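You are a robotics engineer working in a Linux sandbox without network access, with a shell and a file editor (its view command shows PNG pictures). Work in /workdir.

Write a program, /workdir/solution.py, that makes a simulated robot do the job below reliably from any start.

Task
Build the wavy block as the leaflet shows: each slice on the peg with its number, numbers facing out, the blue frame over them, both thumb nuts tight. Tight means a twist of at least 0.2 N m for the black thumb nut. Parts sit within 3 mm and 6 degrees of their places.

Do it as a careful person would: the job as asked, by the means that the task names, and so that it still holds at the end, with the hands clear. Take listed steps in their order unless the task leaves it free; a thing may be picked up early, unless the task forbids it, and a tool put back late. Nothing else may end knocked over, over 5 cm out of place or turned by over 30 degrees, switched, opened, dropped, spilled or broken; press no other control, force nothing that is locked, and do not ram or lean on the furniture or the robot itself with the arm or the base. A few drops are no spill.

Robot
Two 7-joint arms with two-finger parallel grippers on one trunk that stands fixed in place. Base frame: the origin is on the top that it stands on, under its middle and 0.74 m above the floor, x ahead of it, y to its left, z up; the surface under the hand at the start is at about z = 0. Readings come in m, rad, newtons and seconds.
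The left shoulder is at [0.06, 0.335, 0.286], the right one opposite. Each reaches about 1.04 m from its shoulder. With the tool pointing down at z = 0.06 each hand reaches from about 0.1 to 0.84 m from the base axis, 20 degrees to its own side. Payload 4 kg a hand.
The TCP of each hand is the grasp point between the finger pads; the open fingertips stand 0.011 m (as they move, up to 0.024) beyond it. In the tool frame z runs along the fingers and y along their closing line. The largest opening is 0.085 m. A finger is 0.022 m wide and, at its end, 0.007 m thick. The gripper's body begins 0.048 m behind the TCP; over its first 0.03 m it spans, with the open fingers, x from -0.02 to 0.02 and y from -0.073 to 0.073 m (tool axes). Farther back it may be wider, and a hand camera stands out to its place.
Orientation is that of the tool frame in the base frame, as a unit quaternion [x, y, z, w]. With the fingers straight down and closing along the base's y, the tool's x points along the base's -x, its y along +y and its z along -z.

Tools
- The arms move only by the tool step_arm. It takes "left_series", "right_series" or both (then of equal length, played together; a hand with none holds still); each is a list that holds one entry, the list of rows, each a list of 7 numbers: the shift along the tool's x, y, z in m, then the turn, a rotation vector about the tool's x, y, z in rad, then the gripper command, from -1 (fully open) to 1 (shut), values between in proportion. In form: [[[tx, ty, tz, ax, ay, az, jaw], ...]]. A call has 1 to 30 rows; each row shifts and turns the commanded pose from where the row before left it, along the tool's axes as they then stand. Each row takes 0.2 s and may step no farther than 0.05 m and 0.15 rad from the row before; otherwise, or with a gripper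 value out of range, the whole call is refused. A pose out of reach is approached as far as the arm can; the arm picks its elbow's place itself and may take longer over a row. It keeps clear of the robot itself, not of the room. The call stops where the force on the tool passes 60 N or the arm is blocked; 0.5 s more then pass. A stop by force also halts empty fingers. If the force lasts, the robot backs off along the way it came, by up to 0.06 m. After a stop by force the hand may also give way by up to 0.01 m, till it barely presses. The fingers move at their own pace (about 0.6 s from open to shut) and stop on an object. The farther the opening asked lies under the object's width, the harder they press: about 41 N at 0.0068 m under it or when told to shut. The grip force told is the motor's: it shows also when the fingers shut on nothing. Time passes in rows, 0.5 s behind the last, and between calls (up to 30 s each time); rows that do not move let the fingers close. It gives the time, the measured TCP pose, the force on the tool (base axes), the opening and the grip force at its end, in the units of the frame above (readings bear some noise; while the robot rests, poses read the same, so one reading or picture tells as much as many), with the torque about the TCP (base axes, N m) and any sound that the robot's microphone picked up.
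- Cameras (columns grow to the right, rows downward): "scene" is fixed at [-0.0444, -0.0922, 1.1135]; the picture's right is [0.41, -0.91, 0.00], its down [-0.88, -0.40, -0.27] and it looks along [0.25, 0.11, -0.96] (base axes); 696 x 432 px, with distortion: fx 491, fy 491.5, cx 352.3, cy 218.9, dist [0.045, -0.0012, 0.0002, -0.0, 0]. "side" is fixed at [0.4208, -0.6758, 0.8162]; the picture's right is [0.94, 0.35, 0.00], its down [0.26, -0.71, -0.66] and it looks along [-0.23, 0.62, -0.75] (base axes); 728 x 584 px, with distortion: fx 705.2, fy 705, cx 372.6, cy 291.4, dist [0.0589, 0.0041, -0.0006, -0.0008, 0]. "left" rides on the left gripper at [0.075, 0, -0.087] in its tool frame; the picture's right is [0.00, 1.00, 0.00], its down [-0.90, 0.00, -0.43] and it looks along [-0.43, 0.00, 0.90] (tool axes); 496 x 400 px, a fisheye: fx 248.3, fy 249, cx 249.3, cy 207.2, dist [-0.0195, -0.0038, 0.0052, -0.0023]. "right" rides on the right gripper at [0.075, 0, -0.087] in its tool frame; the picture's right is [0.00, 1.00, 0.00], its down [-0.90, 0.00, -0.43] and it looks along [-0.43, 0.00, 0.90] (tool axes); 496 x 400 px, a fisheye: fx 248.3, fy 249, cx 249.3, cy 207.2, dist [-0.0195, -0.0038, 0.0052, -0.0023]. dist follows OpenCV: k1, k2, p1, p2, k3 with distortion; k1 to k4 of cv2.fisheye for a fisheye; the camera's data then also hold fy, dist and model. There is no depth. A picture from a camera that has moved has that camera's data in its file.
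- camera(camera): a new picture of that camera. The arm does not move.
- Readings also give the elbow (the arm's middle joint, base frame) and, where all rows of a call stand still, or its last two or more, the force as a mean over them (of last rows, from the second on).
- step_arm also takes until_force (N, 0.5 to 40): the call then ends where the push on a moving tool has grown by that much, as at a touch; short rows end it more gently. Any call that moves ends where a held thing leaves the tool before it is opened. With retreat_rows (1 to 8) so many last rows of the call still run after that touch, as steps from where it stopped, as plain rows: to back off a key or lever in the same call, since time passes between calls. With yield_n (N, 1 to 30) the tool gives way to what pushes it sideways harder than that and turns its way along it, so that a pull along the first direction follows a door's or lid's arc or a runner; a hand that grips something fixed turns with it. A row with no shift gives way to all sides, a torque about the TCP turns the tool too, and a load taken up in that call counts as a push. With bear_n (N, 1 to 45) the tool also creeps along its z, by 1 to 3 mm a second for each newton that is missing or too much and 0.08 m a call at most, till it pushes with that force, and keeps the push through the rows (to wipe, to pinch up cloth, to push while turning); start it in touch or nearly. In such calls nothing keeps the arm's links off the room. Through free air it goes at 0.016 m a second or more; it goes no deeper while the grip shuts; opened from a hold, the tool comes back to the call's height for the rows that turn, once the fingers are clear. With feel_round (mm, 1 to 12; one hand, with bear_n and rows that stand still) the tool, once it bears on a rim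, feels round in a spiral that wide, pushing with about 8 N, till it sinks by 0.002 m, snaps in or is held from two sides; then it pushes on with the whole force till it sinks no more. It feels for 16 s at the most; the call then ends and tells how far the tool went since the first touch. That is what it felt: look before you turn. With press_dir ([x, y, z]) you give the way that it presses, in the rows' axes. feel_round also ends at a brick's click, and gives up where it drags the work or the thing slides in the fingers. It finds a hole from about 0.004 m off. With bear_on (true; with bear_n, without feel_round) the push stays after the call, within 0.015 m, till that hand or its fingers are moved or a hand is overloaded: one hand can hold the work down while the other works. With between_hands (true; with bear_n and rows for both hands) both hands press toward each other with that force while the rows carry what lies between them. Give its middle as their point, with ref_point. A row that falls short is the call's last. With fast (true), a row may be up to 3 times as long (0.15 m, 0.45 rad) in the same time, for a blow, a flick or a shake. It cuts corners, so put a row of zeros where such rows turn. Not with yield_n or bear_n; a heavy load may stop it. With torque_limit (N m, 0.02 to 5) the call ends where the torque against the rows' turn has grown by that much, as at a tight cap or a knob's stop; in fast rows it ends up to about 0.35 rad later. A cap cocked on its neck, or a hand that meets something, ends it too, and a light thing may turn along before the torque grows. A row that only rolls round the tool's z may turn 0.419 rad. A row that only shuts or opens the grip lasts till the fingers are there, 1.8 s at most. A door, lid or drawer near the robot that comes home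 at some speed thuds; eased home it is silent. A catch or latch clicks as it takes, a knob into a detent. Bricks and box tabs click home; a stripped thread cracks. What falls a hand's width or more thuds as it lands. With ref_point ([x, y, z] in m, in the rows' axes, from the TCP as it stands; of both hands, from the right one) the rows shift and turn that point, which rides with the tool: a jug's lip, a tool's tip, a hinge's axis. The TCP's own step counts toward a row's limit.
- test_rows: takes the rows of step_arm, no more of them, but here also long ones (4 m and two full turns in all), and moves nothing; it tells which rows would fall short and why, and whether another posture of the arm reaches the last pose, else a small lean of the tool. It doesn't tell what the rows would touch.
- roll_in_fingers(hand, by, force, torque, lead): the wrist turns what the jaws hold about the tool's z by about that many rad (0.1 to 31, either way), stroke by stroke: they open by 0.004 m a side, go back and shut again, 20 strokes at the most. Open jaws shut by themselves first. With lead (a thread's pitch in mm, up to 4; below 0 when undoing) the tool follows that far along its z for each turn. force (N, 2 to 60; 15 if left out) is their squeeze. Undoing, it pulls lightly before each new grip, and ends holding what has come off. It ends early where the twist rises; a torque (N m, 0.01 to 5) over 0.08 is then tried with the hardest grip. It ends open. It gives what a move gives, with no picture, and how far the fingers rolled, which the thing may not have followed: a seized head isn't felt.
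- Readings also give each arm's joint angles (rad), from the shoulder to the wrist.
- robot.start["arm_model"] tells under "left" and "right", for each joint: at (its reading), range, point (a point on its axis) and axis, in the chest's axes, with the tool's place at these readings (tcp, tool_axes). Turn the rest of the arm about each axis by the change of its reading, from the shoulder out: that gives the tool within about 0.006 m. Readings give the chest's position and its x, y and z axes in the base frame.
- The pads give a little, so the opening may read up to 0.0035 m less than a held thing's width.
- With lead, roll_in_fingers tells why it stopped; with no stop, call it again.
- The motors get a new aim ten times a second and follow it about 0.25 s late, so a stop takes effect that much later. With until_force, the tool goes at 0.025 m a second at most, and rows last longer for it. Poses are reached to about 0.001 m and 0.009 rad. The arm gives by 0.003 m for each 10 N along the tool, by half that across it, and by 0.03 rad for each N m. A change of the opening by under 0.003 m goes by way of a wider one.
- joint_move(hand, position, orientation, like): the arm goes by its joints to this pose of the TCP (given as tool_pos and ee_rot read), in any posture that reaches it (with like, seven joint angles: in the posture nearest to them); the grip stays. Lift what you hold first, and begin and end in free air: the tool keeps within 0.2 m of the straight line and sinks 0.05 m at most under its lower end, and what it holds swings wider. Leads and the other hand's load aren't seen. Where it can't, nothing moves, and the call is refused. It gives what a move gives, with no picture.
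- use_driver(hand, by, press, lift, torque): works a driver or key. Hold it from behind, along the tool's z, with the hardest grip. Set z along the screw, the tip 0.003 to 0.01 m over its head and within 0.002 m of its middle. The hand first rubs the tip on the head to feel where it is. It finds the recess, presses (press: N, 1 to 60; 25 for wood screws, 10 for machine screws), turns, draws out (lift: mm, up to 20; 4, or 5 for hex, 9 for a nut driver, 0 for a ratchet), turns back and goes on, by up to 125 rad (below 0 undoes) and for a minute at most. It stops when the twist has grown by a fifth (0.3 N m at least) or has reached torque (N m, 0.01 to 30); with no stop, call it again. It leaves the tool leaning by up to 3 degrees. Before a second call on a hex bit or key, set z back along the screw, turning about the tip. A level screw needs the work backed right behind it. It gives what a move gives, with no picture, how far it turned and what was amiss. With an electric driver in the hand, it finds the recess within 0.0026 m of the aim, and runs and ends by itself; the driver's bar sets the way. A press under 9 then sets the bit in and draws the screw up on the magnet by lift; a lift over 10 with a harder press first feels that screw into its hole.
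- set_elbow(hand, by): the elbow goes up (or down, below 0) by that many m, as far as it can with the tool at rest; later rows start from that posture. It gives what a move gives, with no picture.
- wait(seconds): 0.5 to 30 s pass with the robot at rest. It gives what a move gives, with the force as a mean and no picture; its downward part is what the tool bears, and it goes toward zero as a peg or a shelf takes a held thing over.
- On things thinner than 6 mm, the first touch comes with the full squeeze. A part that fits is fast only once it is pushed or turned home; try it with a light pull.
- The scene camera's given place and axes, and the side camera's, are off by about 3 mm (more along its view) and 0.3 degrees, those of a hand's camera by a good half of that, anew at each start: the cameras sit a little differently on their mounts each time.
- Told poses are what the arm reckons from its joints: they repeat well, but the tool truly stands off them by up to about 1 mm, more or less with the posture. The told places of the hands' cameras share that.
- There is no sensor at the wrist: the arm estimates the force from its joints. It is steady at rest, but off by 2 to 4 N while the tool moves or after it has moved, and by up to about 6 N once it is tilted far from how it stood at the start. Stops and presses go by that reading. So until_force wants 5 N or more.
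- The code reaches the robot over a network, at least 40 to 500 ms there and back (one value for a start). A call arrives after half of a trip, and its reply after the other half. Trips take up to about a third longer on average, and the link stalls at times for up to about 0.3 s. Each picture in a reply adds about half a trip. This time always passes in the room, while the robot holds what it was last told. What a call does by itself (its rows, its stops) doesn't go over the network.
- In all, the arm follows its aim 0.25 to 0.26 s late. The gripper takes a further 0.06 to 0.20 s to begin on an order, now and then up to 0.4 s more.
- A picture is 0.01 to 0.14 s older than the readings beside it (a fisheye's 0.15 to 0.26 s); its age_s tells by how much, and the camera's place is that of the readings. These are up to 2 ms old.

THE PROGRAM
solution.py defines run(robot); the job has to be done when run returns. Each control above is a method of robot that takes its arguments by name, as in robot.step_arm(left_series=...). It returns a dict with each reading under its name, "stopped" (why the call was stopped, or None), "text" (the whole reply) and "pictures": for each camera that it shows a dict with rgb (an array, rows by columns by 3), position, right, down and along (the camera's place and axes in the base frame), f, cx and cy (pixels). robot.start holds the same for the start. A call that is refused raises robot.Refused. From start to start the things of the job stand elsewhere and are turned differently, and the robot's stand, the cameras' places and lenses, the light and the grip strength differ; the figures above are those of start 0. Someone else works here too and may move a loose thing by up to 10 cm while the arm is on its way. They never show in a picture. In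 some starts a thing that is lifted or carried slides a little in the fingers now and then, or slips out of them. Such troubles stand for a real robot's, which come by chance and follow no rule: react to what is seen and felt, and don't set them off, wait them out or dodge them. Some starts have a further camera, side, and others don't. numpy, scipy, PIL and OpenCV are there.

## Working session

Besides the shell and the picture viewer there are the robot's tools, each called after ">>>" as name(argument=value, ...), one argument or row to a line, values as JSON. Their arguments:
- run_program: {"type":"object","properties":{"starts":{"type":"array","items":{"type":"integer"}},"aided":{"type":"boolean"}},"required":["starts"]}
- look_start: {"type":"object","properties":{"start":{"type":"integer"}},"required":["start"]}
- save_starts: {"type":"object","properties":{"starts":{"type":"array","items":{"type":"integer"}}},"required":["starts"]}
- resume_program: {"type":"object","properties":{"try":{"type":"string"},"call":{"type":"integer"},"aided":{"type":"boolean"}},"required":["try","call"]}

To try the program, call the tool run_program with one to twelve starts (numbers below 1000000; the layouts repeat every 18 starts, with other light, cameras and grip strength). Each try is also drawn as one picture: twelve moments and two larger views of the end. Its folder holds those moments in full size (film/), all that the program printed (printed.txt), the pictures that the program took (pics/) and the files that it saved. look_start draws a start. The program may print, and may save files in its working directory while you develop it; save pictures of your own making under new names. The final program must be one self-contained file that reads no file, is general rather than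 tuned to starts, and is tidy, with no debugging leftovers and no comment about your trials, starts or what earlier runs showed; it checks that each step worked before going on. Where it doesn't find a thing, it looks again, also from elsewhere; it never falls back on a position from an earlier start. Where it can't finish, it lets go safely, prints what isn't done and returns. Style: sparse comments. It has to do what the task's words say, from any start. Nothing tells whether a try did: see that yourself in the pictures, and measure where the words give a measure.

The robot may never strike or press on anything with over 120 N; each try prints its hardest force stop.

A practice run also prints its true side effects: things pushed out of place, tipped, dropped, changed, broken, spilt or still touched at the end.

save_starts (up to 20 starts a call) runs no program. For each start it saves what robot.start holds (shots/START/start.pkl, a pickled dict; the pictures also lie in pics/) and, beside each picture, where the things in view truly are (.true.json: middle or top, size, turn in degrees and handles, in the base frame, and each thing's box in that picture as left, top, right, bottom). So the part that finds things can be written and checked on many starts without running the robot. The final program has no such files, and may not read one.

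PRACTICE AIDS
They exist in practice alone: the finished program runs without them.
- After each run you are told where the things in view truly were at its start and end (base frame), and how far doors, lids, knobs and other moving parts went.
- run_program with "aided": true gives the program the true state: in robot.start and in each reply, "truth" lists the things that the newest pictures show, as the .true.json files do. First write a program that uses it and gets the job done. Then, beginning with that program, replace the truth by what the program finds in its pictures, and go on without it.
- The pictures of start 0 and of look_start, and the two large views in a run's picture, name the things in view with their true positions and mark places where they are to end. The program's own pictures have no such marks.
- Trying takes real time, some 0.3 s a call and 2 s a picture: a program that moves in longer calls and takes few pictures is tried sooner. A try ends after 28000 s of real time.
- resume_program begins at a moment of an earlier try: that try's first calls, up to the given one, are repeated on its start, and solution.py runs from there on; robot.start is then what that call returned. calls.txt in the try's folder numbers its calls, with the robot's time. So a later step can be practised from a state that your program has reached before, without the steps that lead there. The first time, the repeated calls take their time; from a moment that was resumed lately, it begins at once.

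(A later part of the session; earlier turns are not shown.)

```bash
cd /workdir; cat src/c_shapes.py src/d_fit.py
```

```text
# ---------------------------------------------------------------- the parts, in mm in their own frames

PITCH, STUD, STUD_TOP, PEG_TOP, FOOT, PLATE_TOP = 18.6, 114.1, 30.0, 8.4, 8.0, 11.5
FRAME_HEIGHT, NUT_HEIGHT, NUT_RADIUS, NUT_HOLE, NUT_BOSS, BOSS_RADIUS = 13.6, 15.0, 12.8, 3.3, 5.0, 7.0
# Height of each slice's top at its left edge, middle and right edge: on the numbered end, then on the far end.
SLICE_TOPS = {1: ((50.2, 45.5, 41.7), (47.0, 43.1, 40.9)), 2: ((41.5, 40.4, 41.9), (41.0, 41.7, 44.8)),
              3: ((42.2, 46.6, 52.0), (45.0, 50.3, 57.0)), 4: ((52.5, 58.0, 62.0), (57.8, 64.2, 68.3)),
              5: ((62.2, 63.6, 62.5), (68.4, 69.7, 68.1)), 6: ((62.3, 59.2, 55.1), (67.9, 63.6, 58.1)),
              7: ((54.8, 51.2, 49.4), (57.6, 52.6, 48.9)), 8: ((49.3, 50.0, 53.3), (48.6, 47.6, 49.7))}


class Shape:
    """Points along a part's edges, with the faces that meet there, and the boxes that make up its bulk."""

    def __init__(self, colour, margin, anchor):
        """The search for it steps by the margin and starts from the anchor, a point that shows its colour."""
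        self.colour, self.margin, self.anchor = colour, margin * MM, np.array(anchor) * MM
        self.rows, self.boxes = [], []

    def curve(self, points, face_a, face_b, weight=1.0, polarity=0, outer=True):
        points = np.asarray(points, float)
        count = len(points) - 1
        faces = [np.broadcast_to(unit(np.asarray(f, float)), (count, 3)) for f in (face_a, face_b)]
        self.rows.append(np.c_[(points[1:] + points[:-1]) / 2 * MM, unit(np.diff(points, axis=0)), *faces,
                               np.tile([weight, polarity, outer], (count, 1))])

    def line(self, a, b, face_a, face_b, count, **how):
        self.curve(np.linspace(a, b, count + 3)[1:-1], face_a, face_b, **how)

    def ring(self, centre, radius, face, outward=1, count=20, **how):
        angle = np.linspace(0, 2 * np.pi, count + 1)
        spokes = np.c_[np.cos(angle), np.sin(angle), 0 * angle]
        side = unit(spokes[1:] + spokes[:-1])
        self.curve(centre + radius / np.cos(np.pi / count) * spokes, face if face is not None else side,
                   outward * side, **how)

    def outline(self, low, high, z, face, counts, outward=1, sides=range(4), **how):
        corners = [(low[0], low[1], z), (high[0], low[1], z), (high[0], high[1], z), (low[0], high[1], z)]
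        for i in sides:
            side = outward * (-Y, X, Y, -X)[i]
            self.line(corners[i], corners[(i + 1) % 4], side if face is None else face, side, counts[i % 2], **how)

    def solid(self, low, high):
        self.boxes.append((np.array(low) * MM, np.array(high) * MM))

    def done(self, hull=None, skin=None):
        """The hull's few boxes cover the part roughly, the skin's closely."""
        rows = np.concatenate(self.rows)
        self.points, self.along, self.face_a, self.face_b = (rows[:, i:i + 3] for i in (0, 3, 6, 9))
        self.weight, self.polarity, outer = rows[:, 12], rows[:, 13], np.flatnonzero(rows[:, 14])
        self.outer = outer[np.unique(np.linspace(0, len(outer) - 1, 56).astype(int))]
        self.boxes = np.array(self.boxes)
        self.hull = self.boxes if hull is None else np.array(hull) * MM
        self.skin = self.hull if skin is None else np.array(skin) * MM
        self.low, self.high = self.hull[:, 0].min(0), self.hull[:, 1].max(0)
        self.middle, self.radius = (self.low + self.high) / 2, np.linalg.norm(self.high - self.low) / 2
        balls = []
        for low, high in self.hull:
            cell = (high - low) / np.ceil((high - low) / 0.0185)
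            centres = itertools.product(*(np.arange(a + c / 2, b, c) for a, b, c in zip(low, high, cell)))
            balls += [(*centre, 0.42 * np.linalg.norm(cell)) for centre in centres]
        self.balls = np.array(balls)
        return self


def plate_shape():
    """Origin in the middle of the top, x toward peg 8, the labels on the side of -y."""
    s = Shape("dark", 11, (0, -20, 0))
    s.outline((-155.1, -60.1), (155.1, 60.1), 0, Z, (40, 16), weight=0.5)
    s.outline((-155.1, -60.1), (155.1, 60.1), -10.6, None, (30, 12), weight=0.25)
    s.solid((-155, -60, -PLATE_TOP), (155, 60, 0))
    for x in (np.arange(8) - 3.5) * PITCH:
        for sides, weight in (((0, 2), 1.0), ((1, 3), 0.5)):
            s.outline((x - 7.45, -56.55), (x + 7.45, -41.5), 0.8, Z, (4, 3), sides=sides, weight=weight,
                      polarity=1, outer=False)
        s.outline((x - 3.5, 1.4), (x + 3.5, 14.6), PEG_TOP, Z, (2, 4), weight=0.4, outer=False)
        s.solid((x - 3.5, 1.4, 0), (x + 3.5, 14.6, PEG_TOP))
    for x in (-STUD, STUD):
        s.ring((x, 0, 7.75), 8.9, Z, outer=False)
        s.solid((x - 3, -3, 0), (x + 3, 3, STUD_TOP))
        s.solid((x - 6.3, -6.3, 0), (x + 6.3, 6.3, 7.7))
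    return s.done()


def labels_shape():
    s = Shape("pale", 4, (0, -49, 0))
    s.outline((-73, -57), (73, -41), 0.8, Z, (8, 2))
    s.solid((-73, -57, 0), (73, -41, 1))
    return s.done()


def frame_shape():
    s = Shape("blue", 4, (0, 32, 7))
    for z, face, weight in ((FRAME_HEIGHT, Z, 1.0), (0.3, -Z, 0.5)):
        s.outline((-85.1, -37.8), (85.1, 37.8), z, face, (30, 0), sides=(0, 2), weight=weight)
        s.outline((-75.6, -27.2), (75.6, 27.2), z, face, (26, 10), outward=-1, weight=weight)
        for k in (-1, 1):
            s.line((k * 130, -16, z), (k * 130, 16, z), face, k * X, 8, weight=weight)
            s.ring((k * STUD, 0, z), 3.6, face, outward=-1, count=12, weight=float(z > 1), outer=False)
            for j in (-1, 1):
                s.line((k * 85.1, j * 16, z), (k * 85.1, j * 37.8, z), face, k * X, 5, weight=weight)
                s.line((k * 85.1, j * 16, z), (k * 130, j * 16, z), face, j * Y, 8, weight=weight)
    for k in (-1, 1):
        for a, b in (((-85.1, k * 27.2), (85.1, k * 37.8)), ((k * 75.6, -37.8), (k * 85.1, 37.8)),
                     ((k * 84, -16), (k * 130, 16))):
            s.solid((*np.minimum(a, b), 0.3), (*np.maximum(a, b), FRAME_HEIGHT))
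    return s.done()


def nut_shape():
    s = Shape("dull", 3, (0, 0, 10))
    s.ring((0, 0, NUT_HEIGHT), NUT_RADIUS - 0.2, Z, count=36)
    s.ring((0, 0, NUT_HEIGHT), NUT_HOLE, Z, outward=-1, count=12, outer=False)
    s.ring((0, 0, NUT_BOSS), NUT_RADIUS - 0.2, -Z, count=36, weight=0.5)
    s.ring((0, 0, 0), BOSS_RADIUS, -Z, outer=False)
    s.ring((0, 0, 0), NUT_HOLE - 0.3, -Z, outward=-1, count=12, outer=False)
    s.solid((-5, -5, 0), (5, 5, NUT_BOSS))
    for a, b in ((11.4, 4.7), (8.7, 8.7), (4.7, 11.4)):
        s.solid((-a, -b, NUT_BOSS), (a, b, NUT_HEIGHT))
    return s.done([((-12.5, -12.5, 0), (12.5, 12.5, NUT_HEIGHT))])


def slice_shape(number):
    """Origin in the middle of the bottom, x toward the next slice, the number on the side of -y."""
    s = Shape("pale", 4, (0, 0, 25))
    x = np.linspace(-9, 9, 8)
    curves = [np.polyfit([-9, 0, 9], heights, 2) for heights in SLICE_TOPS[number]]
    tops = {-1: np.polyval(curves[0], x), 1: np.polyval(curves[1], x)}
    rise = (tops[1] - tops[-1]) / 52
    for j in (-1, 1):
        slope = np.diff(tops[j]) / np.diff(x)
        s.curve(np.c_[x, np.full(8, j * 26), tops[j]], np.c_[-slope, -rise[1:], np.ones(7)], j * Y)
        for k, end in ((-1, 0), (1, -1)):
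            s.line((k * 9, j * 26, FOOT), (k * 9, j * 26, tops[j][end]), k * X, j * Y, 12)
            s.line((k * 9, j * 34.1, 0), (k * 9, j * 34.1, FOOT), k * X, j * Y, 2)
            for z, face in ((FOOT - 0.3, Z), (0, -Z)):
                s.line((k * 9, j * 26, z), (k * 9, j * 34.1, z), face, k * X, 2)
        for z, face in ((FOOT - 0.3, Z), (0, -Z)):
            s.line((-9, j * 34.1, z), (9, j * 34.1, z), face, j * Y, 5)
    for k, end in ((-1, 0), (1, -1)):
        slope = np.diff(tops[-1] + tops[1])[end] / np.diff(x)[end] / 2
        s.line((k * 9, -26, tops[-1][end]), (k * 9, 26, tops[1][end]), (-slope, -rise[end], 1), k * X, 14)
        s.line((k * 9, -26, 0), (k * 9, 26, 0), -Z, k * X, 16)
    feet = (-9, -34.1, 0), (9, 34.1, FOOT - 0.3)
    s.solid(*feet)
    for a, b in ((0, 2), (2, 5), (5, 7)):
        s.solid((x[a], -26, 0), (x[b], 26, min(tops[-1][a:b + 1].min(), tops[1][a:b + 1].min())))

    def top(x, y):
        return np.c_[x, y, np.polyval(curves[0], x) * (26 - y) / 52 + np.polyval(curves[1], x) * (26 + y) / 52] * MM

    x = np.linspace(-6.5, 6.5, 9)
    s.red_line = top(x, 15.1 * np.sin(2 * np.pi * (x + (number - 4.5) * PITCH) / 56.1 + 0.6))
    s.roof = top(*np.array(list(itertools.product((-5, 0, 5), np.linspace(-22, 22, 9)))).T)
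    columns = [((a, b, 0), (a + 3, b + 13, top(a + np.array([0, 0, 3, 3]), b + np.array([0, 13, 0, 13]))[:, 2].max() / MM))
               for a, b in itertools.product(range(-9, 9, 3), range(-26, 26, 13))]
    return s.done([feet, ((-9, -26, 0), (9, 26, np.max(SLICE_TOPS[number])))], [feet, *columns])


def leaflet_shape():
    """Origin in the middle of the board's lower edge, y up along its face."""
    s = Shape("pale", 12, (0, 20, 0))
    s.outline((-210, 0), (210, 297), 0, Z, (24, 20), sides=(0, 1, 3))
    s.solid((-210, 0, -4), (210, 297, 0))
    return s.done()


PLATE, LABELS, FRAME, NUT, LEAFLET = plate_shape(), labels_shape(), frame_shape(), nut_shape(), leaflet_shape()
SLICES = {number: slice_shape(number) for number in SLICE_TOPS}
LEAFLET_LEAN = pose((0, 0, 0.002), turn(X * 1.09))
# ---------------------------------------------------------------- fitting a part's edges to pictures

GAMMA = 2.2


def behind_boxes(eye, points, boxes, grow, beyond=False):
    """Whether the sight line from the eye to each point, or on beyond it, passes through one of the boxes."""
    way = (points - eye)[:, None, None]
    hits = (np.stack([boxes[:, 0] - grow, boxes[:, 1] + grow], 1) - eye) / np.where(np.abs(way) < 1e-9, 1e-9, way)
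    enter, leave = hits.min(2).max(-1), hits.max(2).min(-1)
    return ((enter < leave) & (leave > 0) & ((enter < 1) | beyond)).any(1)


def behind_balls(eye, points, balls):
    way = points - eye
    length = np.linalg.norm(way, axis=1, keepdims=True)
    to_ball = balls[:, :3] - eye
    ahead = (way / length) @ to_ball.T
    along = np.clip(ahead, 0, length)
    return ((to_ball ** 2).sum(1) - 2 * along * ahead + along ** 2 < balls[:, 3] ** 2).any(1)


def ramp(value, low, high):
    return np.clip((value - low) / (high - low), 0, 1)


def colour_maps(rgb):
    """How much each pixel looks like each kind of thing, judged against the green table."""
    red, green, blue = np.moveaxis(np.log(cv2.GaussianBlur(rgb.astype(np.float32), (0, 0), 0.7) + 8), 2, 0)
    tones = np.stack([green - (red + blue) / 2, blue - red, (red + green + blue) / 3])
    table = (tones[0] > 0.12) & (tones[2] > 3.7)
    usual = np.median(tones[:, table], axis=1) if table.sum() > 2000 else np.array([0.19, 0.05, 4.6])
    greenness, blueness, light = tones - usual.astype(np.float32)[:, None, None]
    maps = {"blue": ramp(blueness, 0.2, 0.35), "red": red - green}
    greenness += 0.5 * np.minimum(blueness, 0) + 0.12 * np.clip(light, 0, 0.25)
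    maps["table"] = ramp(greenness, -0.095, -0.055) * (1 - maps["blue"]) * (blueness > -0.3)
    maps["other"] = other = (1 - maps["table"]) * (1 - maps["blue"])
    maps["pale"], maps["dark"] = other * ramp(light, -0.95, -0.7), other * ramp(-light, 0.1, 0.35)
    maps["dull"], maps["wood"] = other * ramp(-light, -0.1, 0.1), other * ramp(light - 4 * blueness, 0, 0.25)
    return maps


def box_rim(boxes):
    """Points along the twelve edges of each box."""
    steps = np.array([p for p in itertools.product(np.linspace(0, 1, 5), repeat=3) if np.isin(p, (0, 1)).sum() > 1])
    return boxes[:, :1] + steps * (boxes[:, 1:] - boxes[:, :1])


class Picture(View):
    def __init__(self, picture, balls, hand=None):
        super().__init__(picture)
        self.hand, self.tool = hand, self.told @ inv(CAMERA_IN_TOOL)
        self.balls = balls[np.linalg.norm(balls[:, :3] - self.eye, axis=1) > balls[:, 3] + 0.002]
        self.light = cv2.GaussianBlur((self.rgb.astype(np.float32) / 255) ** GAMMA, (0, 0), 0.6)
        self.colours = colour_maps(self.rgb)

    def pixel_size(self, point):
        return np.linalg.norm(point - self.eye) / self.focal[0]

    def cover(self, area, rims):
        for rim in rims:
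            if (unit(rim - self.eye) @ self.T[:3, 2]).max() > 0.5:
                cv2.fillConvexPoly(area, cv2.convexHull(np.round(self.project(rim)).astype(np.int32)), 0)
        return area

    def past_robot(self):
        area = np.zeros((self.height, self.width), np.uint8)
        area[3:-3, 3:-3] = 1
        if self.fisheye:
            area &= cv2.circle(0 * area, tuple(self.centre.astype(int).tolist()), int(self.focal[0] * 0.97), 1, -1)
        way = self.balls[:, :3] - self.eye
        far, radius = np.linalg.norm(way, axis=1), self.balls[:, 3]
        across = unit(np.cross(way, (0.1, 0.7, 0.7)))
        angle = np.linspace(0, 2 * np.pi, 12, endpoint=False)[:, None, None]
        spokes = np.cos(angle) * across + np.sin(angle) * np.cross(unit(way), across)
        rims = self.balls[:, :3] + spokes * (radius * far / np.sqrt(far ** 2 - radius ** 2))[:, None]
        return self.cover(area, rims.swapaxes(0, 1))

    def open_area(self, others=()):
        """1 where neither the robot nor one of the other things stands in the picture."""
        area = self.past_robot.copy()
        for shape, T in others:
            grow = 0.001 + self.pixel_size(T[:3, 3]) * (1.5 if self.hand else 3)
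            self.cover(area, apply(T, box_rim(shape.hull + [[-grow], [grow]])))
        return area

    def sample(self, image, points):
        uv = np.clip(np.round(self.project(points)), 0, [self.width - 1, self.height - 1]).astype(int)
        return image[uv[..., 1], uv[..., 0]]

    def shows(self, points, others=()):
        uv = self.project(points)
        ahead = unit(points - self.eye) @ self.T[:3, 2]
        seen = (uv > 4).all(1) & (uv < [self.width - 5, self.height - 5]).all(1) & (ahead > 0.56)
        seen &= ~behind_balls(self.eye, points, self.balls)
        for shape, T in others:
            back = inv(T)
            seen &= ~behind_boxes(apply(back, self.eye), apply(back, points), shape.hull, 0.001)
        return seen

    def edges(self, shape, T, reach, others=()):
        """Looks across each visible edge point of the shape for the nearest strong step in the picture."""
        eye = apply(inv(T), self.eye)
        sight = unit(eye - shape.points)
        a, b = (sight * shape.face_a).sum(1), (sight * shape.face_b).sum(1)
        seen = (np.maximum(a, b) > 0.08) & ~behind_boxes(eye, shape.points, shape.boxes, -0.0004)
        seen &= self.shows(apply(T, shape.points), others)
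        index = np.flatnonzero(seen & (shape.weight > 0))
        points = shape.points[index]
        if not len(index):
            return Edges(self, index, points, *np.zeros((2, 0, 2)), *np.zeros((3, 0)))
        uv = self.project(apply(T, points))
        along = unit(self.project(apply(T, points + 1e-4 * shape.along[index])) - uv)
        normal = np.c_[along[:, 1], -along[:, 0]]
        steps = np.arange(-reach - 1.5, reach + 1.6, 0.5)
        profile = 0
        for side in (-1.0, 0.0, 1.0):
            at = (uv[:, None] + steps[:, None] * normal[:, None] + side * along[:, None]).astype(np.float32)
            profile = profile + cv2.remap(self.light, at[..., 0], at[..., 1], cv2.INTER_CUBIC,
                                          borderMode=cv2.BORDER_REPLICATE) / 3
        slope, steps = (profile[:, 3:] - profile[:, :-3]) / 1.5, (steps[3:] + steps[:-3]) / 2
        mean = (profile[:, 3:] + profile[:, :-3]) / 2 + 0.1 ** GAMMA
        grey = slope.mean(2)
        tint = slope - mean * (grey / mean.mean(2))[..., None]
        strength = np.sqrt(grey ** 2 + 4 * (tint ** 2).sum(2))
        strength[grey * shape.polarity[index, None] < 0] = 0
        gain = 180 / GAMMA * np.maximum(mean.mean(2), 1e-3) ** (0.5 / GAMMA - 1)
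        middle = strength[:, 1:-1]
        peaks = (middle >= strength[:, :-2]) & (middle > strength[:, 2:])
        liking = peaks * np.sqrt(np.minimum(middle * gain[:, 1:-1], 40)) * np.exp(-0.5 * (steps[1:-1] / (0.7 * reach)) ** 2)
        best, row = liking.argmax(1), np.arange(len(index))
        before, at, after = (strength[row, best + i] for i in range(3))
        offset = steps[best + 1] + 0.25 * (before - after) / np.minimum(before - 2 * at + after, -1e-9)
        found = np.clip((at * gain[row, best + 1] - 2.0) / 6, 0, 1) * (liking[row, best] > 0)
        offset = np.where(found > 0, offset, 0)
        return Edges(self, index, points, normal, uv + offset[:, None] * normal, found, shape.weight[index], offset)


class Edges:
    def __init__(self, picture, index, points, normal, pixels, found, weight, offset):
        self.picture, self.index, self.points, self.normal, self.pixels = picture, index, points, normal, pixels
        self.found, self.weight, self.offset = found, weight, offset

    def miss(self, T):
        return ((self.picture.project(apply(T, self.points)) - self.pixels) * self.normal).sum(1)


def descend(residuals, weights, tolerance, start, spread, rounds=2):
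    """Robust Gauss-Newton steps; each unknown is drawn toward zero with the given spread."""
    x = start
    for _ in range(rounds):
        r = residuals(x)
        J = np.array([(residuals(x + step) - r) / 1e-5 for step in 1e-5 * np.eye(len(x))])
        w = weights / (1 + (r / tolerance) ** 2) ** 2
        x = x - np.linalg.solve((J * w) @ J.T + np.diag(spread ** -2.0), (J * w) @ r + x / spread ** 2)
    return x


def support(edges, T):
    """The share of the visible edge points that lie on an edge of the picture, and how many there are."""
    weight = sum(e.weight.sum() for e in edges)
    hits = sum((e.weight * e.found * np.exp(-(e.miss(T) / 0.9) ** 2)).sum() for e in edges)
    return hits / (weight + 3), weight


ON_TABLE = np.array([0.02, 0.02, 0.0006, 0.006, 0.006, 0.3])
ANYHOW = np.array([0.01, 0.01, 0.01, 0.2, 0.2, 0.2])


def fit(shape, T, pictures, spread, reaches=(5, 3, 2, 1.5), others=(), axes=None):
    """The pose near T at which the shape's edges lie best on the pictures, with its support."""
    anchor = pose(apply(T, shape.middle), axes)
    local, x = inv(anchor) @ T, np.zeros(6)
    for reach in reaches:
        edges = [p.edges(shape, T, reach, others) for p in pictures]

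        def residuals(y):
            moved = anchor @ twist(y) @ local
            return np.concatenate([e.miss(moved) for e in edges])

        x = descend(residuals, np.concatenate([e.found * e.weight for e in edges]), 0.4 * reach, x, spread)
        T = anchor @ twist(x) @ local
    return T, *support(edges, T)


def fit_mount(T, pictures, others):
    """The plate's pose and the hand camera's true seat on its mount, from pictures taken at several turns."""
    x, start = np.zeros(12), T
    spread = np.array([0.01, 0.01, 0.0002, 0.001, 0.001, 0.05, 0.002, 0.002, 0.002, 0.002, 0.002, 0.002])

    def place(y):
        for p in pictures:
            p.T = p.told @ twist(y[6:])
        return start @ twist(y[:6])

    for reach in (7, 5, 3, 2, 1.5, 1.5):
        edges = [p.edges(PLATE, place(x), reach, others) for p in pictures]

        def residuals(y):
            moved = place(y)
            return np.concatenate([e.miss(moved) for e in edges])

        x = descend(residuals, np.concatenate([e.found * e.weight for e in edges]), 0.4 * reach, x, spread)
    return place(x), twist(x[6:]), support(edges, place(x))[0]
```

```bash
cd /workdir; cat src/e_find.py src/f_scene.py src/f_tumbled.py
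```

```text
# ---------------------------------------------------------------- finding a part in a picture

class Search:
    """Compares the outline that a shape would have with the area of its colour in one picture."""

    def __init__(self, picture, colour, others):
        self.picture, self.others = picture, others
        self.area = picture.open_area(others)
        self.layers = np.dstack([picture.colours[colour] * self.area, self.area])

    def scores(self, shape, T, margin, alike=True):
        """For rows of poses: how well the colour fills the outline and ends there, and the share of it in view."""
        points, a, b = (rows[shape.outer] for rows in (shape.points, shape.face_a, shape.face_b))
        step = margin * (a + b) * np.resize([0.5, 1.3, 0.9], len(points))[:, None]
        R, place = T[:, :3, :3], T[:, None, :3, 3]
        eyes = (self.picture.eye - place) @ R
        if alike:
            eyes = eyes.mean(0, keepdims=True)
        rim = (((eyes - points) * a).sum(-1) > 0) != (((eyes - points) * b).sum(-1) > 0)
        if alike:
            rim &= ~behind_boxes(eyes[0, 0], points + 0.2 * step, shape.boxes, 0.0, beyond=True)
        inner, outer = (self.picture.sample(self.layers, (points + k * step) @ R.swapaxes(1, 2) + place) for k in (-1, 1))
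        both = rim * inner[..., 1] * outer[..., 1]
        filled = inner[..., 0].sum(1) / (0.8 * inner[..., 1].sum(1) + 0.2 * len(points))
        ends = (both * (inner[..., 0] - outer[..., 0])).sum(1) / (0.7 * both.sum(1) + 0.3 * rim.sum(1) + 1e-6)
        return (filled + ends) / 2, inner[..., 1].mean(1)

    def seeds(self, height, spacing, radius, bounds):
        rows, columns = np.nonzero(self.layers[::2, ::2, 0] > 0.5)
        points = self.picture.on_level(2 * np.c_[columns, rows], height)[:, :2]
        points = np.unique(np.round(points[within(points, bounds)] / spacing), axis=0)
        points = np.c_[points * spacing, np.full(len(points), height)]
        around = self.picture.sample(self.layers, points[:, None] + radius * spin(Z, np.arange(12) * np.pi / 6) @ X)
        return points[(around[..., 1] - around[..., 0]).sum(1) > 2.5]

    def guesses(self, shape, rest, yaws, bounds):
        """Rough poses, with their scores, of the shape resting in the given way."""
        anchor = apply(rest, shape.anchor)
        seeds = self.seeds(anchor[2], 1.5 * shape.margin, shape.radius + 0.01, bounds)
        turns = np.array([flat(0, 0, yaw) @ pose(-anchor) @ rest for yaw in yaws])
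        T = np.tile(turns, (len(seeds), 1, 1))
        T[:, :3, 3] += np.repeat(seeds, len(turns), axis=0)
        parts = [self.scores(shape, T[i:i + 2000], shape.margin, False)[0] for i in range(0, len(T), 2000)]
        return T, np.concatenate([*parts, []])

    def score(self, shape, T):
        margin = np.clip(1.5 * self.picture.pixel_size(T[:3, 3]), 0.0015, shape.margin)
        return [value[0] for value in self.scores(shape, T[None], margin)]

    def bare(self, shape, T):
        """The share of bare table where the shape would stand."""
        points = apply(T, shape.balls[:, :3])
        seen = self.picture.sample(self.area, points)
        return (self.picture.sample(self.picture.colours["table"], points) * seen).sum() / (seen.sum() + 1)

    def stands_free(self, shape, T, ground):
        """The share of the ground's colour in a band round the shape's outline."""
        outside = self.picture.cover(np.ones_like(self.area), apply(T, box_rim(shape.hull)))
        away = cv2.distanceTransform(outside, cv2.DIST_L2, 3)
        band = (away > 1.5) & (away < 2.5 + 0.008 / self.picture.pixel_size(T[:3, 3]))
        seen = band & (self.area > 0)
        return ground[seen].sum() / (0.8 * seen.sum() + 0.2 * band.sum() + 1e-6)


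def polish(shape, T, searches, play):
    """Shifts and turns the shape, each way in proportion to the play, until its outline fits the pictures best."""
    finest = np.clip(1.5 * min(s.picture.pixel_size(T[:3, 3]) for s in searches), 0.0015, shape.margin)
    middle, centre, random = apply(T, shape.middle), np.zeros(6), np.random.default_rng(0)
    spread = 1.3 * shape.margin * np.repeat([1, 1.3 / shape.radius], 3) * play

    def moved(moves):
        tries = np.tile(np.eye(4), (len(moves), 1, 1))
        tries[:, :3, :3] = turn(moves[:, 3:])
        tries[:, :3, 3] = middle + moves[:, :3] - tries[:, :3, :3] @ middle
        return tries @ T

    for width in np.linspace(shape.margin, finest, 3 + np.count_nonzero(play)):
        moves = centre + spread * random.normal(size=(100, 6))
        tries = moved(moves)
        best = moves[np.argsort(sum(s.scores(shape, tries, width)[0] for s in searches))[-10:]]
        centre, spread = best.mean(0), 0.35 * spread + 0.8 * best.std(0)
    return moved(centre[None])[0]


def patch(picture, image, T, half, step):
    """The picture as it lies on the square of the given size round the origin of T's xy plane."""
    line = np.arange(-half, half + step / 2, step)
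    uv = picture.project(apply(T, line[:, None, None] * X + line[:, None] * Y)).astype(np.float32)
    return line, cv2.remap(image, uv[..., 0], uv[..., 1], cv2.INTER_LINEAR, borderMode=cv2.BORDER_REPLICATE)


def find_hole(picture, T, reach):
    """Where the nut's hole lies in the plane of its top, as a shift from T, and how clearly it shows."""
    shade = np.log(picture.rgb.astype(np.float32).mean(2) + 5)
    line, image = patch(picture, shade, T @ pose(Z * NUT_HEIGHT * MM), max(reach) + 0.006, 0.0002)
    radius = 0.2 * np.hypot(*np.mgrid[-30:31, -30:31])
    hole, top = radius < NUT_HOLE - 0.2, (radius > NUT_HOLE + 0.4) & (radius < 6)
    contrast = cv2.filter2D(image, -1, (top / top.sum() - hole / hole.sum()).astype(np.float32))
    contrast[(np.abs(line)[:, None] > reach[0]) | (np.abs(line) > reach[1])] = -1
    i, j = np.unravel_index(contrast.argmax(), contrast.shape)
    return np.array([line[i], line[j], 0]), contrast[i, j]


def boss_shows(picture, T):
    """Whether the face of the nut that is turned up has the bright ring that belongs underneath."""
    line, image = patch(picture, np.log(picture.rgb.astype(np.float32).mean(2) + 5),
                        pose(apply(T, NUT.middle) + Z * NUT.middle[2]), 0.012, 0.0004)
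    radius = np.hypot(line[:, None], line) / MM
    ring, disc = np.abs(radius - 5.3) < 1.2, np.abs(radius - 10) < 1.2
    return np.median(image[ring]) - np.median(image[disc]) > 0.25


def red_line_match(picture, shape, T):
    uv = picture.project(apply(T, np.r_[shape.red_line, shape.roof])).astype(np.float32)
    red = cv2.remap(picture.colours["red"], uv[None, :, 0], uv[None, :, 1], cv2.INTER_LINEAR)[0]
    return ramp(red[:len(shape.red_line)].mean() - np.median(red[len(shape.red_line):]), 0, 0.3)
# ---------------------------------------------------------------- what stands where

def steps(count, span=2 * np.pi):
    return np.arange(count) * span / count


WANTED = {"plate": 1, "leaflet": 1, "frame": 1, "nut": 2, "slice": 8}
FIXED = ("plate", "leaflet")
# For each kind: the shapes to look for, each with the way that it stands and the turns to try.
SOUGHT = {"plate": [(PLATE, pose(Z * PLATE_TOP * MM), steps(18, np.pi))],
          "leaflet": [(LEAFLET, LEAFLET_LEAN, -np.pi / 2 + 0.08 * np.arange(-8, 9))],
          "frame": [(FRAME, np.eye(4), steps(72))],
          "slice": [(SLICES[number], np.eye(4), steps(12, np.pi)) for number in (2, 7, 5)],
          "nut": [(NUT, np.eye(4), [0])]}

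CELL, CELLS = 0.02, 160


def cell(points):
    return tuple(np.moveaxis(np.clip(np.round(points[..., :2] / CELL).astype(int) + CELLS // 2, 0, CELLS - 1), -1, 0))


class Thing:
    def __init__(self, kind, shape, T):
        self.kind, self.shape, self.T = kind, shape, T
        self.blur = np.inf
        self.hand = self.grip = self.hold = self.home = self.number = None
        self.votes = np.zeros((len(SLICES), 2))

    @property
    def middle(self):
        return apply(self.T, self.shape.middle)

    @property
    def loose(self):
        return self.kind not in FIXED and self.hand is None and self.home is None

    @property
    def astray(self):
        return self.loose and not (upright(self.T) and self.T[2, 3] < 0.004)


class Scene:
    def __init__(self):
        self.things = []
        self.table = np.array([(0.0, -0.3), (0.4, 0.3)])
        self.bare = np.zeros((CELLS, CELLS), bool)
        self.fallen, self.last_seen, self.vacated = [], None, []

    def of(self, kind):
        return [thing for thing in self.things if thing.kind == kind]

    def others(self, *skip):
        return [(thing.shape, thing.T) for thing in self.things if thing not in skip]

    def missing(self):
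        return [kind for kind, count in WANTED.items() if len(self.of(kind)) < count]

    def review(self, picture, focus=None):
        """Follows the known things in a new picture and drops those that are gone."""
        self.measure_table(picture)
        for thing in sorted(self.things, key=lambda t: np.linalg.norm(t.middle - picture.eye)):
            if thing.hand is None and thing.home is None:
                self.follow(thing, picture, thing is focus)

    def see(self, picture, focus=None):
        self.review(picture, focus)
        for kind in SOUGHT:
            if kind not in FIXED or len(self.of(kind)) < WANTED[kind]:
                self.discover(kind, picture)
        self.number_slices()

    def measure_table(self, picture):
        green = (picture.colours["table"] > 0.5) & (picture.rgb[..., 1] > 50) & (picture.past_robot > 0)
        rows, columns = np.nonzero(cv2.erode(green.astype(np.uint8), np.ones((7, 7)))[::4, ::4])
        points = picture.on_level(4 * np.c_[columns, rows], 0)
        points = points[np.linalg.norm(points - picture.eye, axis=1) < 2.5 * picture.eye[2], :2]
        if len(points) > 200:
            low, high = np.percentile(points, [0.1, 99.9], axis=0)
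            self.table = np.array([np.minimum(low, self.table[0]), np.maximum(high, self.table[1])])
            self.bare[cell(points)] = True

    def bare_near(self, points):
        """Whether the points lie over table that has been seen, or over a small gap in it."""
        return ndimage.binary_closing(self.bare, np.ones((7, 7)))[cell(points)].all()

    def examine(self, thing, search):
        """The best pose near the known one, with its support; for a slice also a score for each number and direction."""
        picture, choices = search.picture, np.full(thing.votes.shape, -1.0)
        shapes = {0: thing.shape} if thing.kind != "slice" else {n - 1: SLICES[n] for n in self.open_numbers()}
        results = {}
        for i, shape in shapes.items():
            rough = polish(shape, thing.T, [search], (1, 1, 0, 0, 0, shape is not NUT))
            for flipped in range(2 if thing.kind in ("slice", "plate") else 1):
                T, edges, _ = fit(shape, rough @ HALF_TURN if flipped else rough, [picture], spread_for(shape, rough),
                                  (4, 2.5, 1.5), search.others)
                outline = search.score(shape, T)[0]
                choices[i, flipped] = edges + 0.5 * outline
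                if thing.kind == "slice":
                    choices[i, flipped] += 0.5 * red_line_match(picture, shape, T)
                    T = T @ HALF_TURN if flipped else T
                results[i, flipped] = shape, T, edges, outline
        return *results[np.unravel_index(choices.argmax(), choices.shape)], choices - choices.max()

    def update(self, thing, picture, shape, T, share, choices):
        blur = picture.pixel_size(T[:3, 3]) / share
        if choices is not None:
            thing.votes += choices * min((0.0015 / blur) ** 2, 4)
        if blur < 1.3 * thing.blur or gap(thing.T, T)[0] > 0.004 + 3 * blur:
            thing.shape, thing.T, thing.blur = shape, T, blur

    def follow(self, thing, picture, focus):
        search = Search(picture, thing.shape.colour, self.others(thing))
        outline, share = search.score(thing.shape, thing.T)
        blur = picture.pixel_size(thing.T[:3, 3]) / max(share, 0.01)
        if focus:
            thing.blur, share = np.inf, max(share, 0.5)
        elif thing.astray or share < 0.5 or outline > 0.7 and blur > 1.3 * thing.blur:
            return
        elif thing.kind in FIXED and blur > 0.9 * thing.blur:
            return
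        shape, choices = thing.shape, None
        T, edges, _ = fit(shape, thing.T, [picture], spread_for(shape, thing.T), (4, 2.5, 1.5), search.others)
        outline = 1.0 if thing.astray else search.score(shape, T)[0]
        if not thing.astray and (edges < 0.7 or thing.kind == "slice" and self.doubt(thing) > 0):
            closer = self.examine(thing, search)
            if closer[2] > edges - 0.1:
                shape, T, edges, outline, choices = closer
        if focus and shape is NUT and upright(T):
            edges += 0.1 * (find_hole(picture, T, (0.002, 0.002))[1] > 0.3)
            T = upside_down(T) if boss_shows(picture, T) else T
        if edges > least_support(thing.kind) and outline > 0.3 or edges > 0.6:
            self.update(thing, picture, shape, T, share, choices)
        elif thing.loose and (blur < 0.6 * thing.blur and share > 0.8 or focus
                              or share > 0.6 and shape is not NUT and search.bare(thing.shape, thing.T) > 0.6):
            self.forget(thing)
            self.vacated.append(thing)

    def forget(self, thing):
        self.things.remove(thing)
        self.last_seen = thing.middle

    def discover(self, kind, picture):
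        """Adds the things of a kind that stand on the table; what was taken for a nut may turn out to be part of one."""
        unsure = [t for t in self.of("nut") if kind != "nut" and t.loose and t.blur > 0.001]
        search = Search(picture, SOUGHT[kind][0][0].colour, self.others(*unsure))
        guesses = []
        for shape, rest, yaws in SOUGHT[kind]:
            T, scores = search.guesses(shape, rest, yaws, self.table + [[0.01], [-0.01]])
            guesses += [(scores[i], shape, T[i]) for i in np.argsort(-scores)[:600] if scores[i] > 0.55]
        tried = []
        for _, shape, T in sorted(guesses, key=lambda guess: -guess[0]):
            thing = Thing(kind, shape, T)
            if len(tried) > 16 or kind in FIXED and len(self.of(kind)) == WANTED[kind]:
                break
            if any(np.linalg.norm(thing.middle - place) < 5 * shape.margin for place in tried):
                continue
            if search.scores(shape, T[None], shape.margin)[0][0] < 0.5:
                continue
            tried.append(thing.middle)
            shape, thing.T, edges, outline, choices = self.examine(thing, search)
            share, free = search.score(shape, thing.T)[1], search.stands_free(shape, thing.T, picture.colours["table"])
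            plain = share > 0.4 if kind in FIXED else share > 0.52 and free > 0.72
            plain &= edges > least_support(kind) + 0.1 and outline > 0.55
            if plain and self.has_room(thing, unsure) and not self.phantom(thing, picture):
                self.update(thing, picture, shape, thing.T, share, choices)
                self.things.append(thing)
                self.things = [t for t in self.things if t not in unsure or box_distance(t.middle, thing.T, shape.hull) > 0.01]
                search = Search(picture, shape.colour, self.others(*unsure))

    def phantom(self, thing, picture):
        """Whether a thing seen from afar stands where closer looks have found none."""
        alike = [t for t in self.vacated if t.kind == thing.kind and np.linalg.norm(t.middle - thing.middle) < 0.02]
        return len(alike) > 1 and picture.pixel_size(thing.middle) > 0.0012

    def has_room(self, thing, skip=()):
        points = apply(thing.T, thing.shape.balls[:, :3])
        low = points[points[:, 2] < 0.07]
        if ((low[:, :2] < self.table[0]) | (low[:, :2] > self.table[1] + 0.02)).any() or stand_distance(points).min() < 0:
            return False
        return all(box_distance(points, T, shape.boxes).min() > 0 for shape, T in self.others(thing, *skip))

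    # Which slice is which

    def open_numbers(self):
        return [n for n in SLICES if not any(t.number == n and not t.loose for t in self.of("slice"))] or list(SLICES)

    def doubt(self, thing):
        """Above zero while a slice's number or direction is not yet certain."""
        votes = np.sort(thing.votes[np.array(self.open_numbers()) - 1], axis=None)
        return 0.6 - (votes[-1] - votes[-2])

    def number_slices(self):
        slices, numbers = [t for t in self.of("slice") if t.loose], np.array(self.open_numbers())
        if not slices:
            return
        cost = np.array([t.votes.max() - t.votes.max(1)[numbers - 1] + 30 * t.blur for t in slices])
        for thing in slices:
            thing.number = None
        for i, j in zip(*linear_sum_assignment(cost)):
            thing = slices[i]
            thing.number, thing.shape = int(numbers[j]), SLICES[numbers[j]]
            if thing.votes[thing.number - 1].argmax():
                thing.T, thing.votes = thing.T @ HALF_TURN, thing.votes[:, ::-1].copy()


def spread_for(shape, T):
    return ON_TABLE * (1, 1, 1, 1, 1, 0.001 if shape is NUT and level(T) else 1)


def least_support(kind):
    return 0.25 if kind == "nut" else 0.48


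def upside_down(T):
    return T @ pose(Z * NUT_HEIGHT * MM, turn(Y * np.pi))
# ---------------------------------------------------------------- things that have fallen

# For each kind: its colour, the kinds that could be taken for it or hide it, and its ways to rest, as turns in degrees.
FALLEN = {"slice": ("wood", ("slice", "leaflet"), [(0, 0, 0), (0, 90, 0), (100, 0, 0), (180, 0, 0)]),
          "frame": ("blue", ("slice", "leaflet"), [(0, 0, 0), (0, 8, 0), (20, 0, 0), (45, 0, 0)]),
          "nut": ("other", ("slice", "leaflet", "plate", "nut"), [(0, 0, 0), (0, 180, 0), (0, 90, 0), (0, 42, 0)])}
TUMBLE = np.array([1.3, 1.3, 2, 1, 1, 1])
LEVELS = np.array([0, PLATE_TOP, PLATE_TOP + FOOT + FRAME_HEIGHT]) * MM


def resting(shape, axes):
    """The shape turned to the given axes and standing on the table at the origin."""
    return pose(-Z * (shape.points @ axes[2]).min(), axes)


class Hunt:
    """Finds a thing of one kind and one of the given shapes, however it lies and whatever it lies on."""

    def __init__(self, scene, kind, shapes):
        self.scene, self.kind, self.shapes = scene, kind, shapes
        self.colour, self.masked, turns = FALLEN[kind]
        self.rests = turn(np.radians(turns))

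    def search(self, picture):
        masks = [(t.shape, t.T) for t in self.scene.things if t.kind in self.masked]
        return Search(picture, self.colour, masks + [(LABELS, self.scene.of("plate")[0].T)])

    def guesses(self, search, bounds):
        """Scores, shapes and rough poses, the best first."""
        found = []
        for shape, axes in itertools.product(self.shapes, self.rests):
            yaws = steps(1 if shape is NUT and level(pose(axes=axes)) else 48 if shape is FRAME else 24)
            T, scores = search.guesses(shape, resting(shape, axes), yaws, bounds)
            found += [(scores[i], shape, T[i]) for i in np.argsort(-scores)[:150] if scores[i] > 0.5]
        return sorted(found, key=lambda guess: -guess[0])

    def nuts_on_plate(self, picture, bounds):
        """A nut's colour does not stand out from the plate and what is on it, but its hole does."""
        found, others = [], self.scene.others()
        grid = itertools.product(np.arange(-10, 11) * 0.015, np.arange(-3.5, 4) * 0.015, LEVELS[1:] - LEVELS[1])
        roofs = [apply(t.T, t.shape.roof[::2]) for t in self.scene.of("slice") if t.home is not None]
        for T in map(pose, np.concatenate([apply(self.scene.of("plate")[0].T, list(grid)), *roofs])):
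            hole = apply(T, [Z * NUT_HEIGHT * MM])
            if within(hole, bounds) and picture.pixel_size(hole) < 0.0013 and picture.shows(hole, others):
                shift, contrast = find_hole(picture, T, (0.008, 0.008))
                T = T @ pose(shift)
                disc = picture.sample(picture.colours["dull"], apply(T, 0.01 * (Z + spin(Z, steps(12)) @ X)))
                if contrast > 0.3 and disc.mean() > 0.85 and self.scene.has_room(Thing("nut", NUT, T)):
                    found.append(upside_down(T) if boss_shows(picture, T) else T)
        return found

    def clues(self, picture):
        """Places worth a closer look, with their merits."""
        search, others, bounds = self.search(picture), self.scene.others(), self.scene.table
        ground, tried, found = 1 - picture.colours[self.colour], [], []
        for _, shape, T in self.guesses(search, bounds):
            place = apply(T, shape.middle)
            if len(tried) < 12 and all(np.linalg.norm(place - other) > 0.025 for other in tried):
                if search.stands_free(shape, T, ground) > 0.6:
                    tried.append(place)
                    T = polish(shape, T, [search], TUMBLE)
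                    T, edges, _ = fit(shape, T, [picture], ANYHOW, (4, 2.5, 1.5), others)
                    outline, share = search.score(shape, T)
                    merit = (edges + outline + search.stands_free(shape, T, ground)) / 3
                    if share > 0.4 and self.scene.bare_near(apply(T, shape.middle)):
                        found.append((merit, apply(T, shape.middle)))
        for T in self.nuts_on_plate(picture, bounds) if self.kind == "nut" else []:
            T, edges, _ = fit(NUT, T, [picture], spread_for(NUT, T), (2, 1.5), others)
            found.append((0.25 + edges, apply(T, NUT.middle)))
        return [clue for clue in found if clue[0] > 0.6]

    def locate(self, pictures, place):
        """The thing that close pictures show near the place, if there is one."""
        searches, bounds = [self.search(p) for p in pictures], place[:2] + [[-0.04], [0.04]]
        rough = []
        for search in searches:
            starts = []
            for _, shape, T in self.guesses(search, bounds):
                if len(starts) < 5 and all(other is not shape or gap(T, known)[1] > 0.5 for other, known in starts):
                    starts.append((shape, T))
            rough += [(shape, polish(shape, T, searches, TUMBLE)) for shape, T in starts]
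            rough += [(NUT, T) for T in self.nuts_on_plate(search.picture, bounds)] if self.kind == "nut" else []
        rough += [(shape, T @ HALF_TURN) for shape, T in rough if self.kind == "slice"]
        best, found = 0.4, None
        for shape, T in rough:
            T, edges, merit = self.settle(shape, T, pictures)
            merit += 0.5 * np.mean([search.score(shape, T)[0] for search in searches])
            if self.kind == "slice":
                merit += 0.1 * max(red_line_match(picture, shape, T) for picture in pictures)
            thing = Thing(self.kind, shape, T)
            if merit > best and edges > (0.5 if shape is NUT else 0.6) and self.scene.has_room(thing):
                best, found = merit, thing
                found.blur = pictures[0].pixel_size(thing.middle)
        return found

    def settle(self, shape, T, pictures):
        """Fits the shape freely, and again as resting on a level, which is preferred: pose, support and merit."""
        others = self.scene.others()
        free, free_edges, _ = fit(shape, T, pictures, ANYHOW, others=others)
        up, middle = free[2, :3], apply(free, shape.middle)
        if shape is NUT:
            free = free @ flat(0, 0, np.arctan2(up[1], up[0]))
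            up = free[2, :3]
        way = max((X, -X, Z, -Z), key=lambda way: way @ up)
        T = resting(shape, free[:3, :3] @ turn(np.cross(way, up) / np.sinc(np.arccos(min(way @ up, 1)) / np.pi)))
        shift = middle - apply(T, shape.middle)
        T = pose((*shift[:2], LEVELS[np.abs(LEVELS - shift[2]).argmin()])) @ T
        if shape is NUT and level(T):
            T = flat(*middle[:2], 0, apply(T, NUT.middle)[2] - NUT.middle[2])
            T = upside_down(T) if np.mean([boss_shows(p, T) for p in pictures]) > 0.5 else T
        T, edges, _ = fit(shape, T, pictures, spread_for(shape, T), (3, 2, 1.5), others)
        doubt = 0.25 if shape is NUT else 0.1
        return (T, edges, edges) if edges > free_edges - doubt else (free, free_edges, free_edges - doubt)
```

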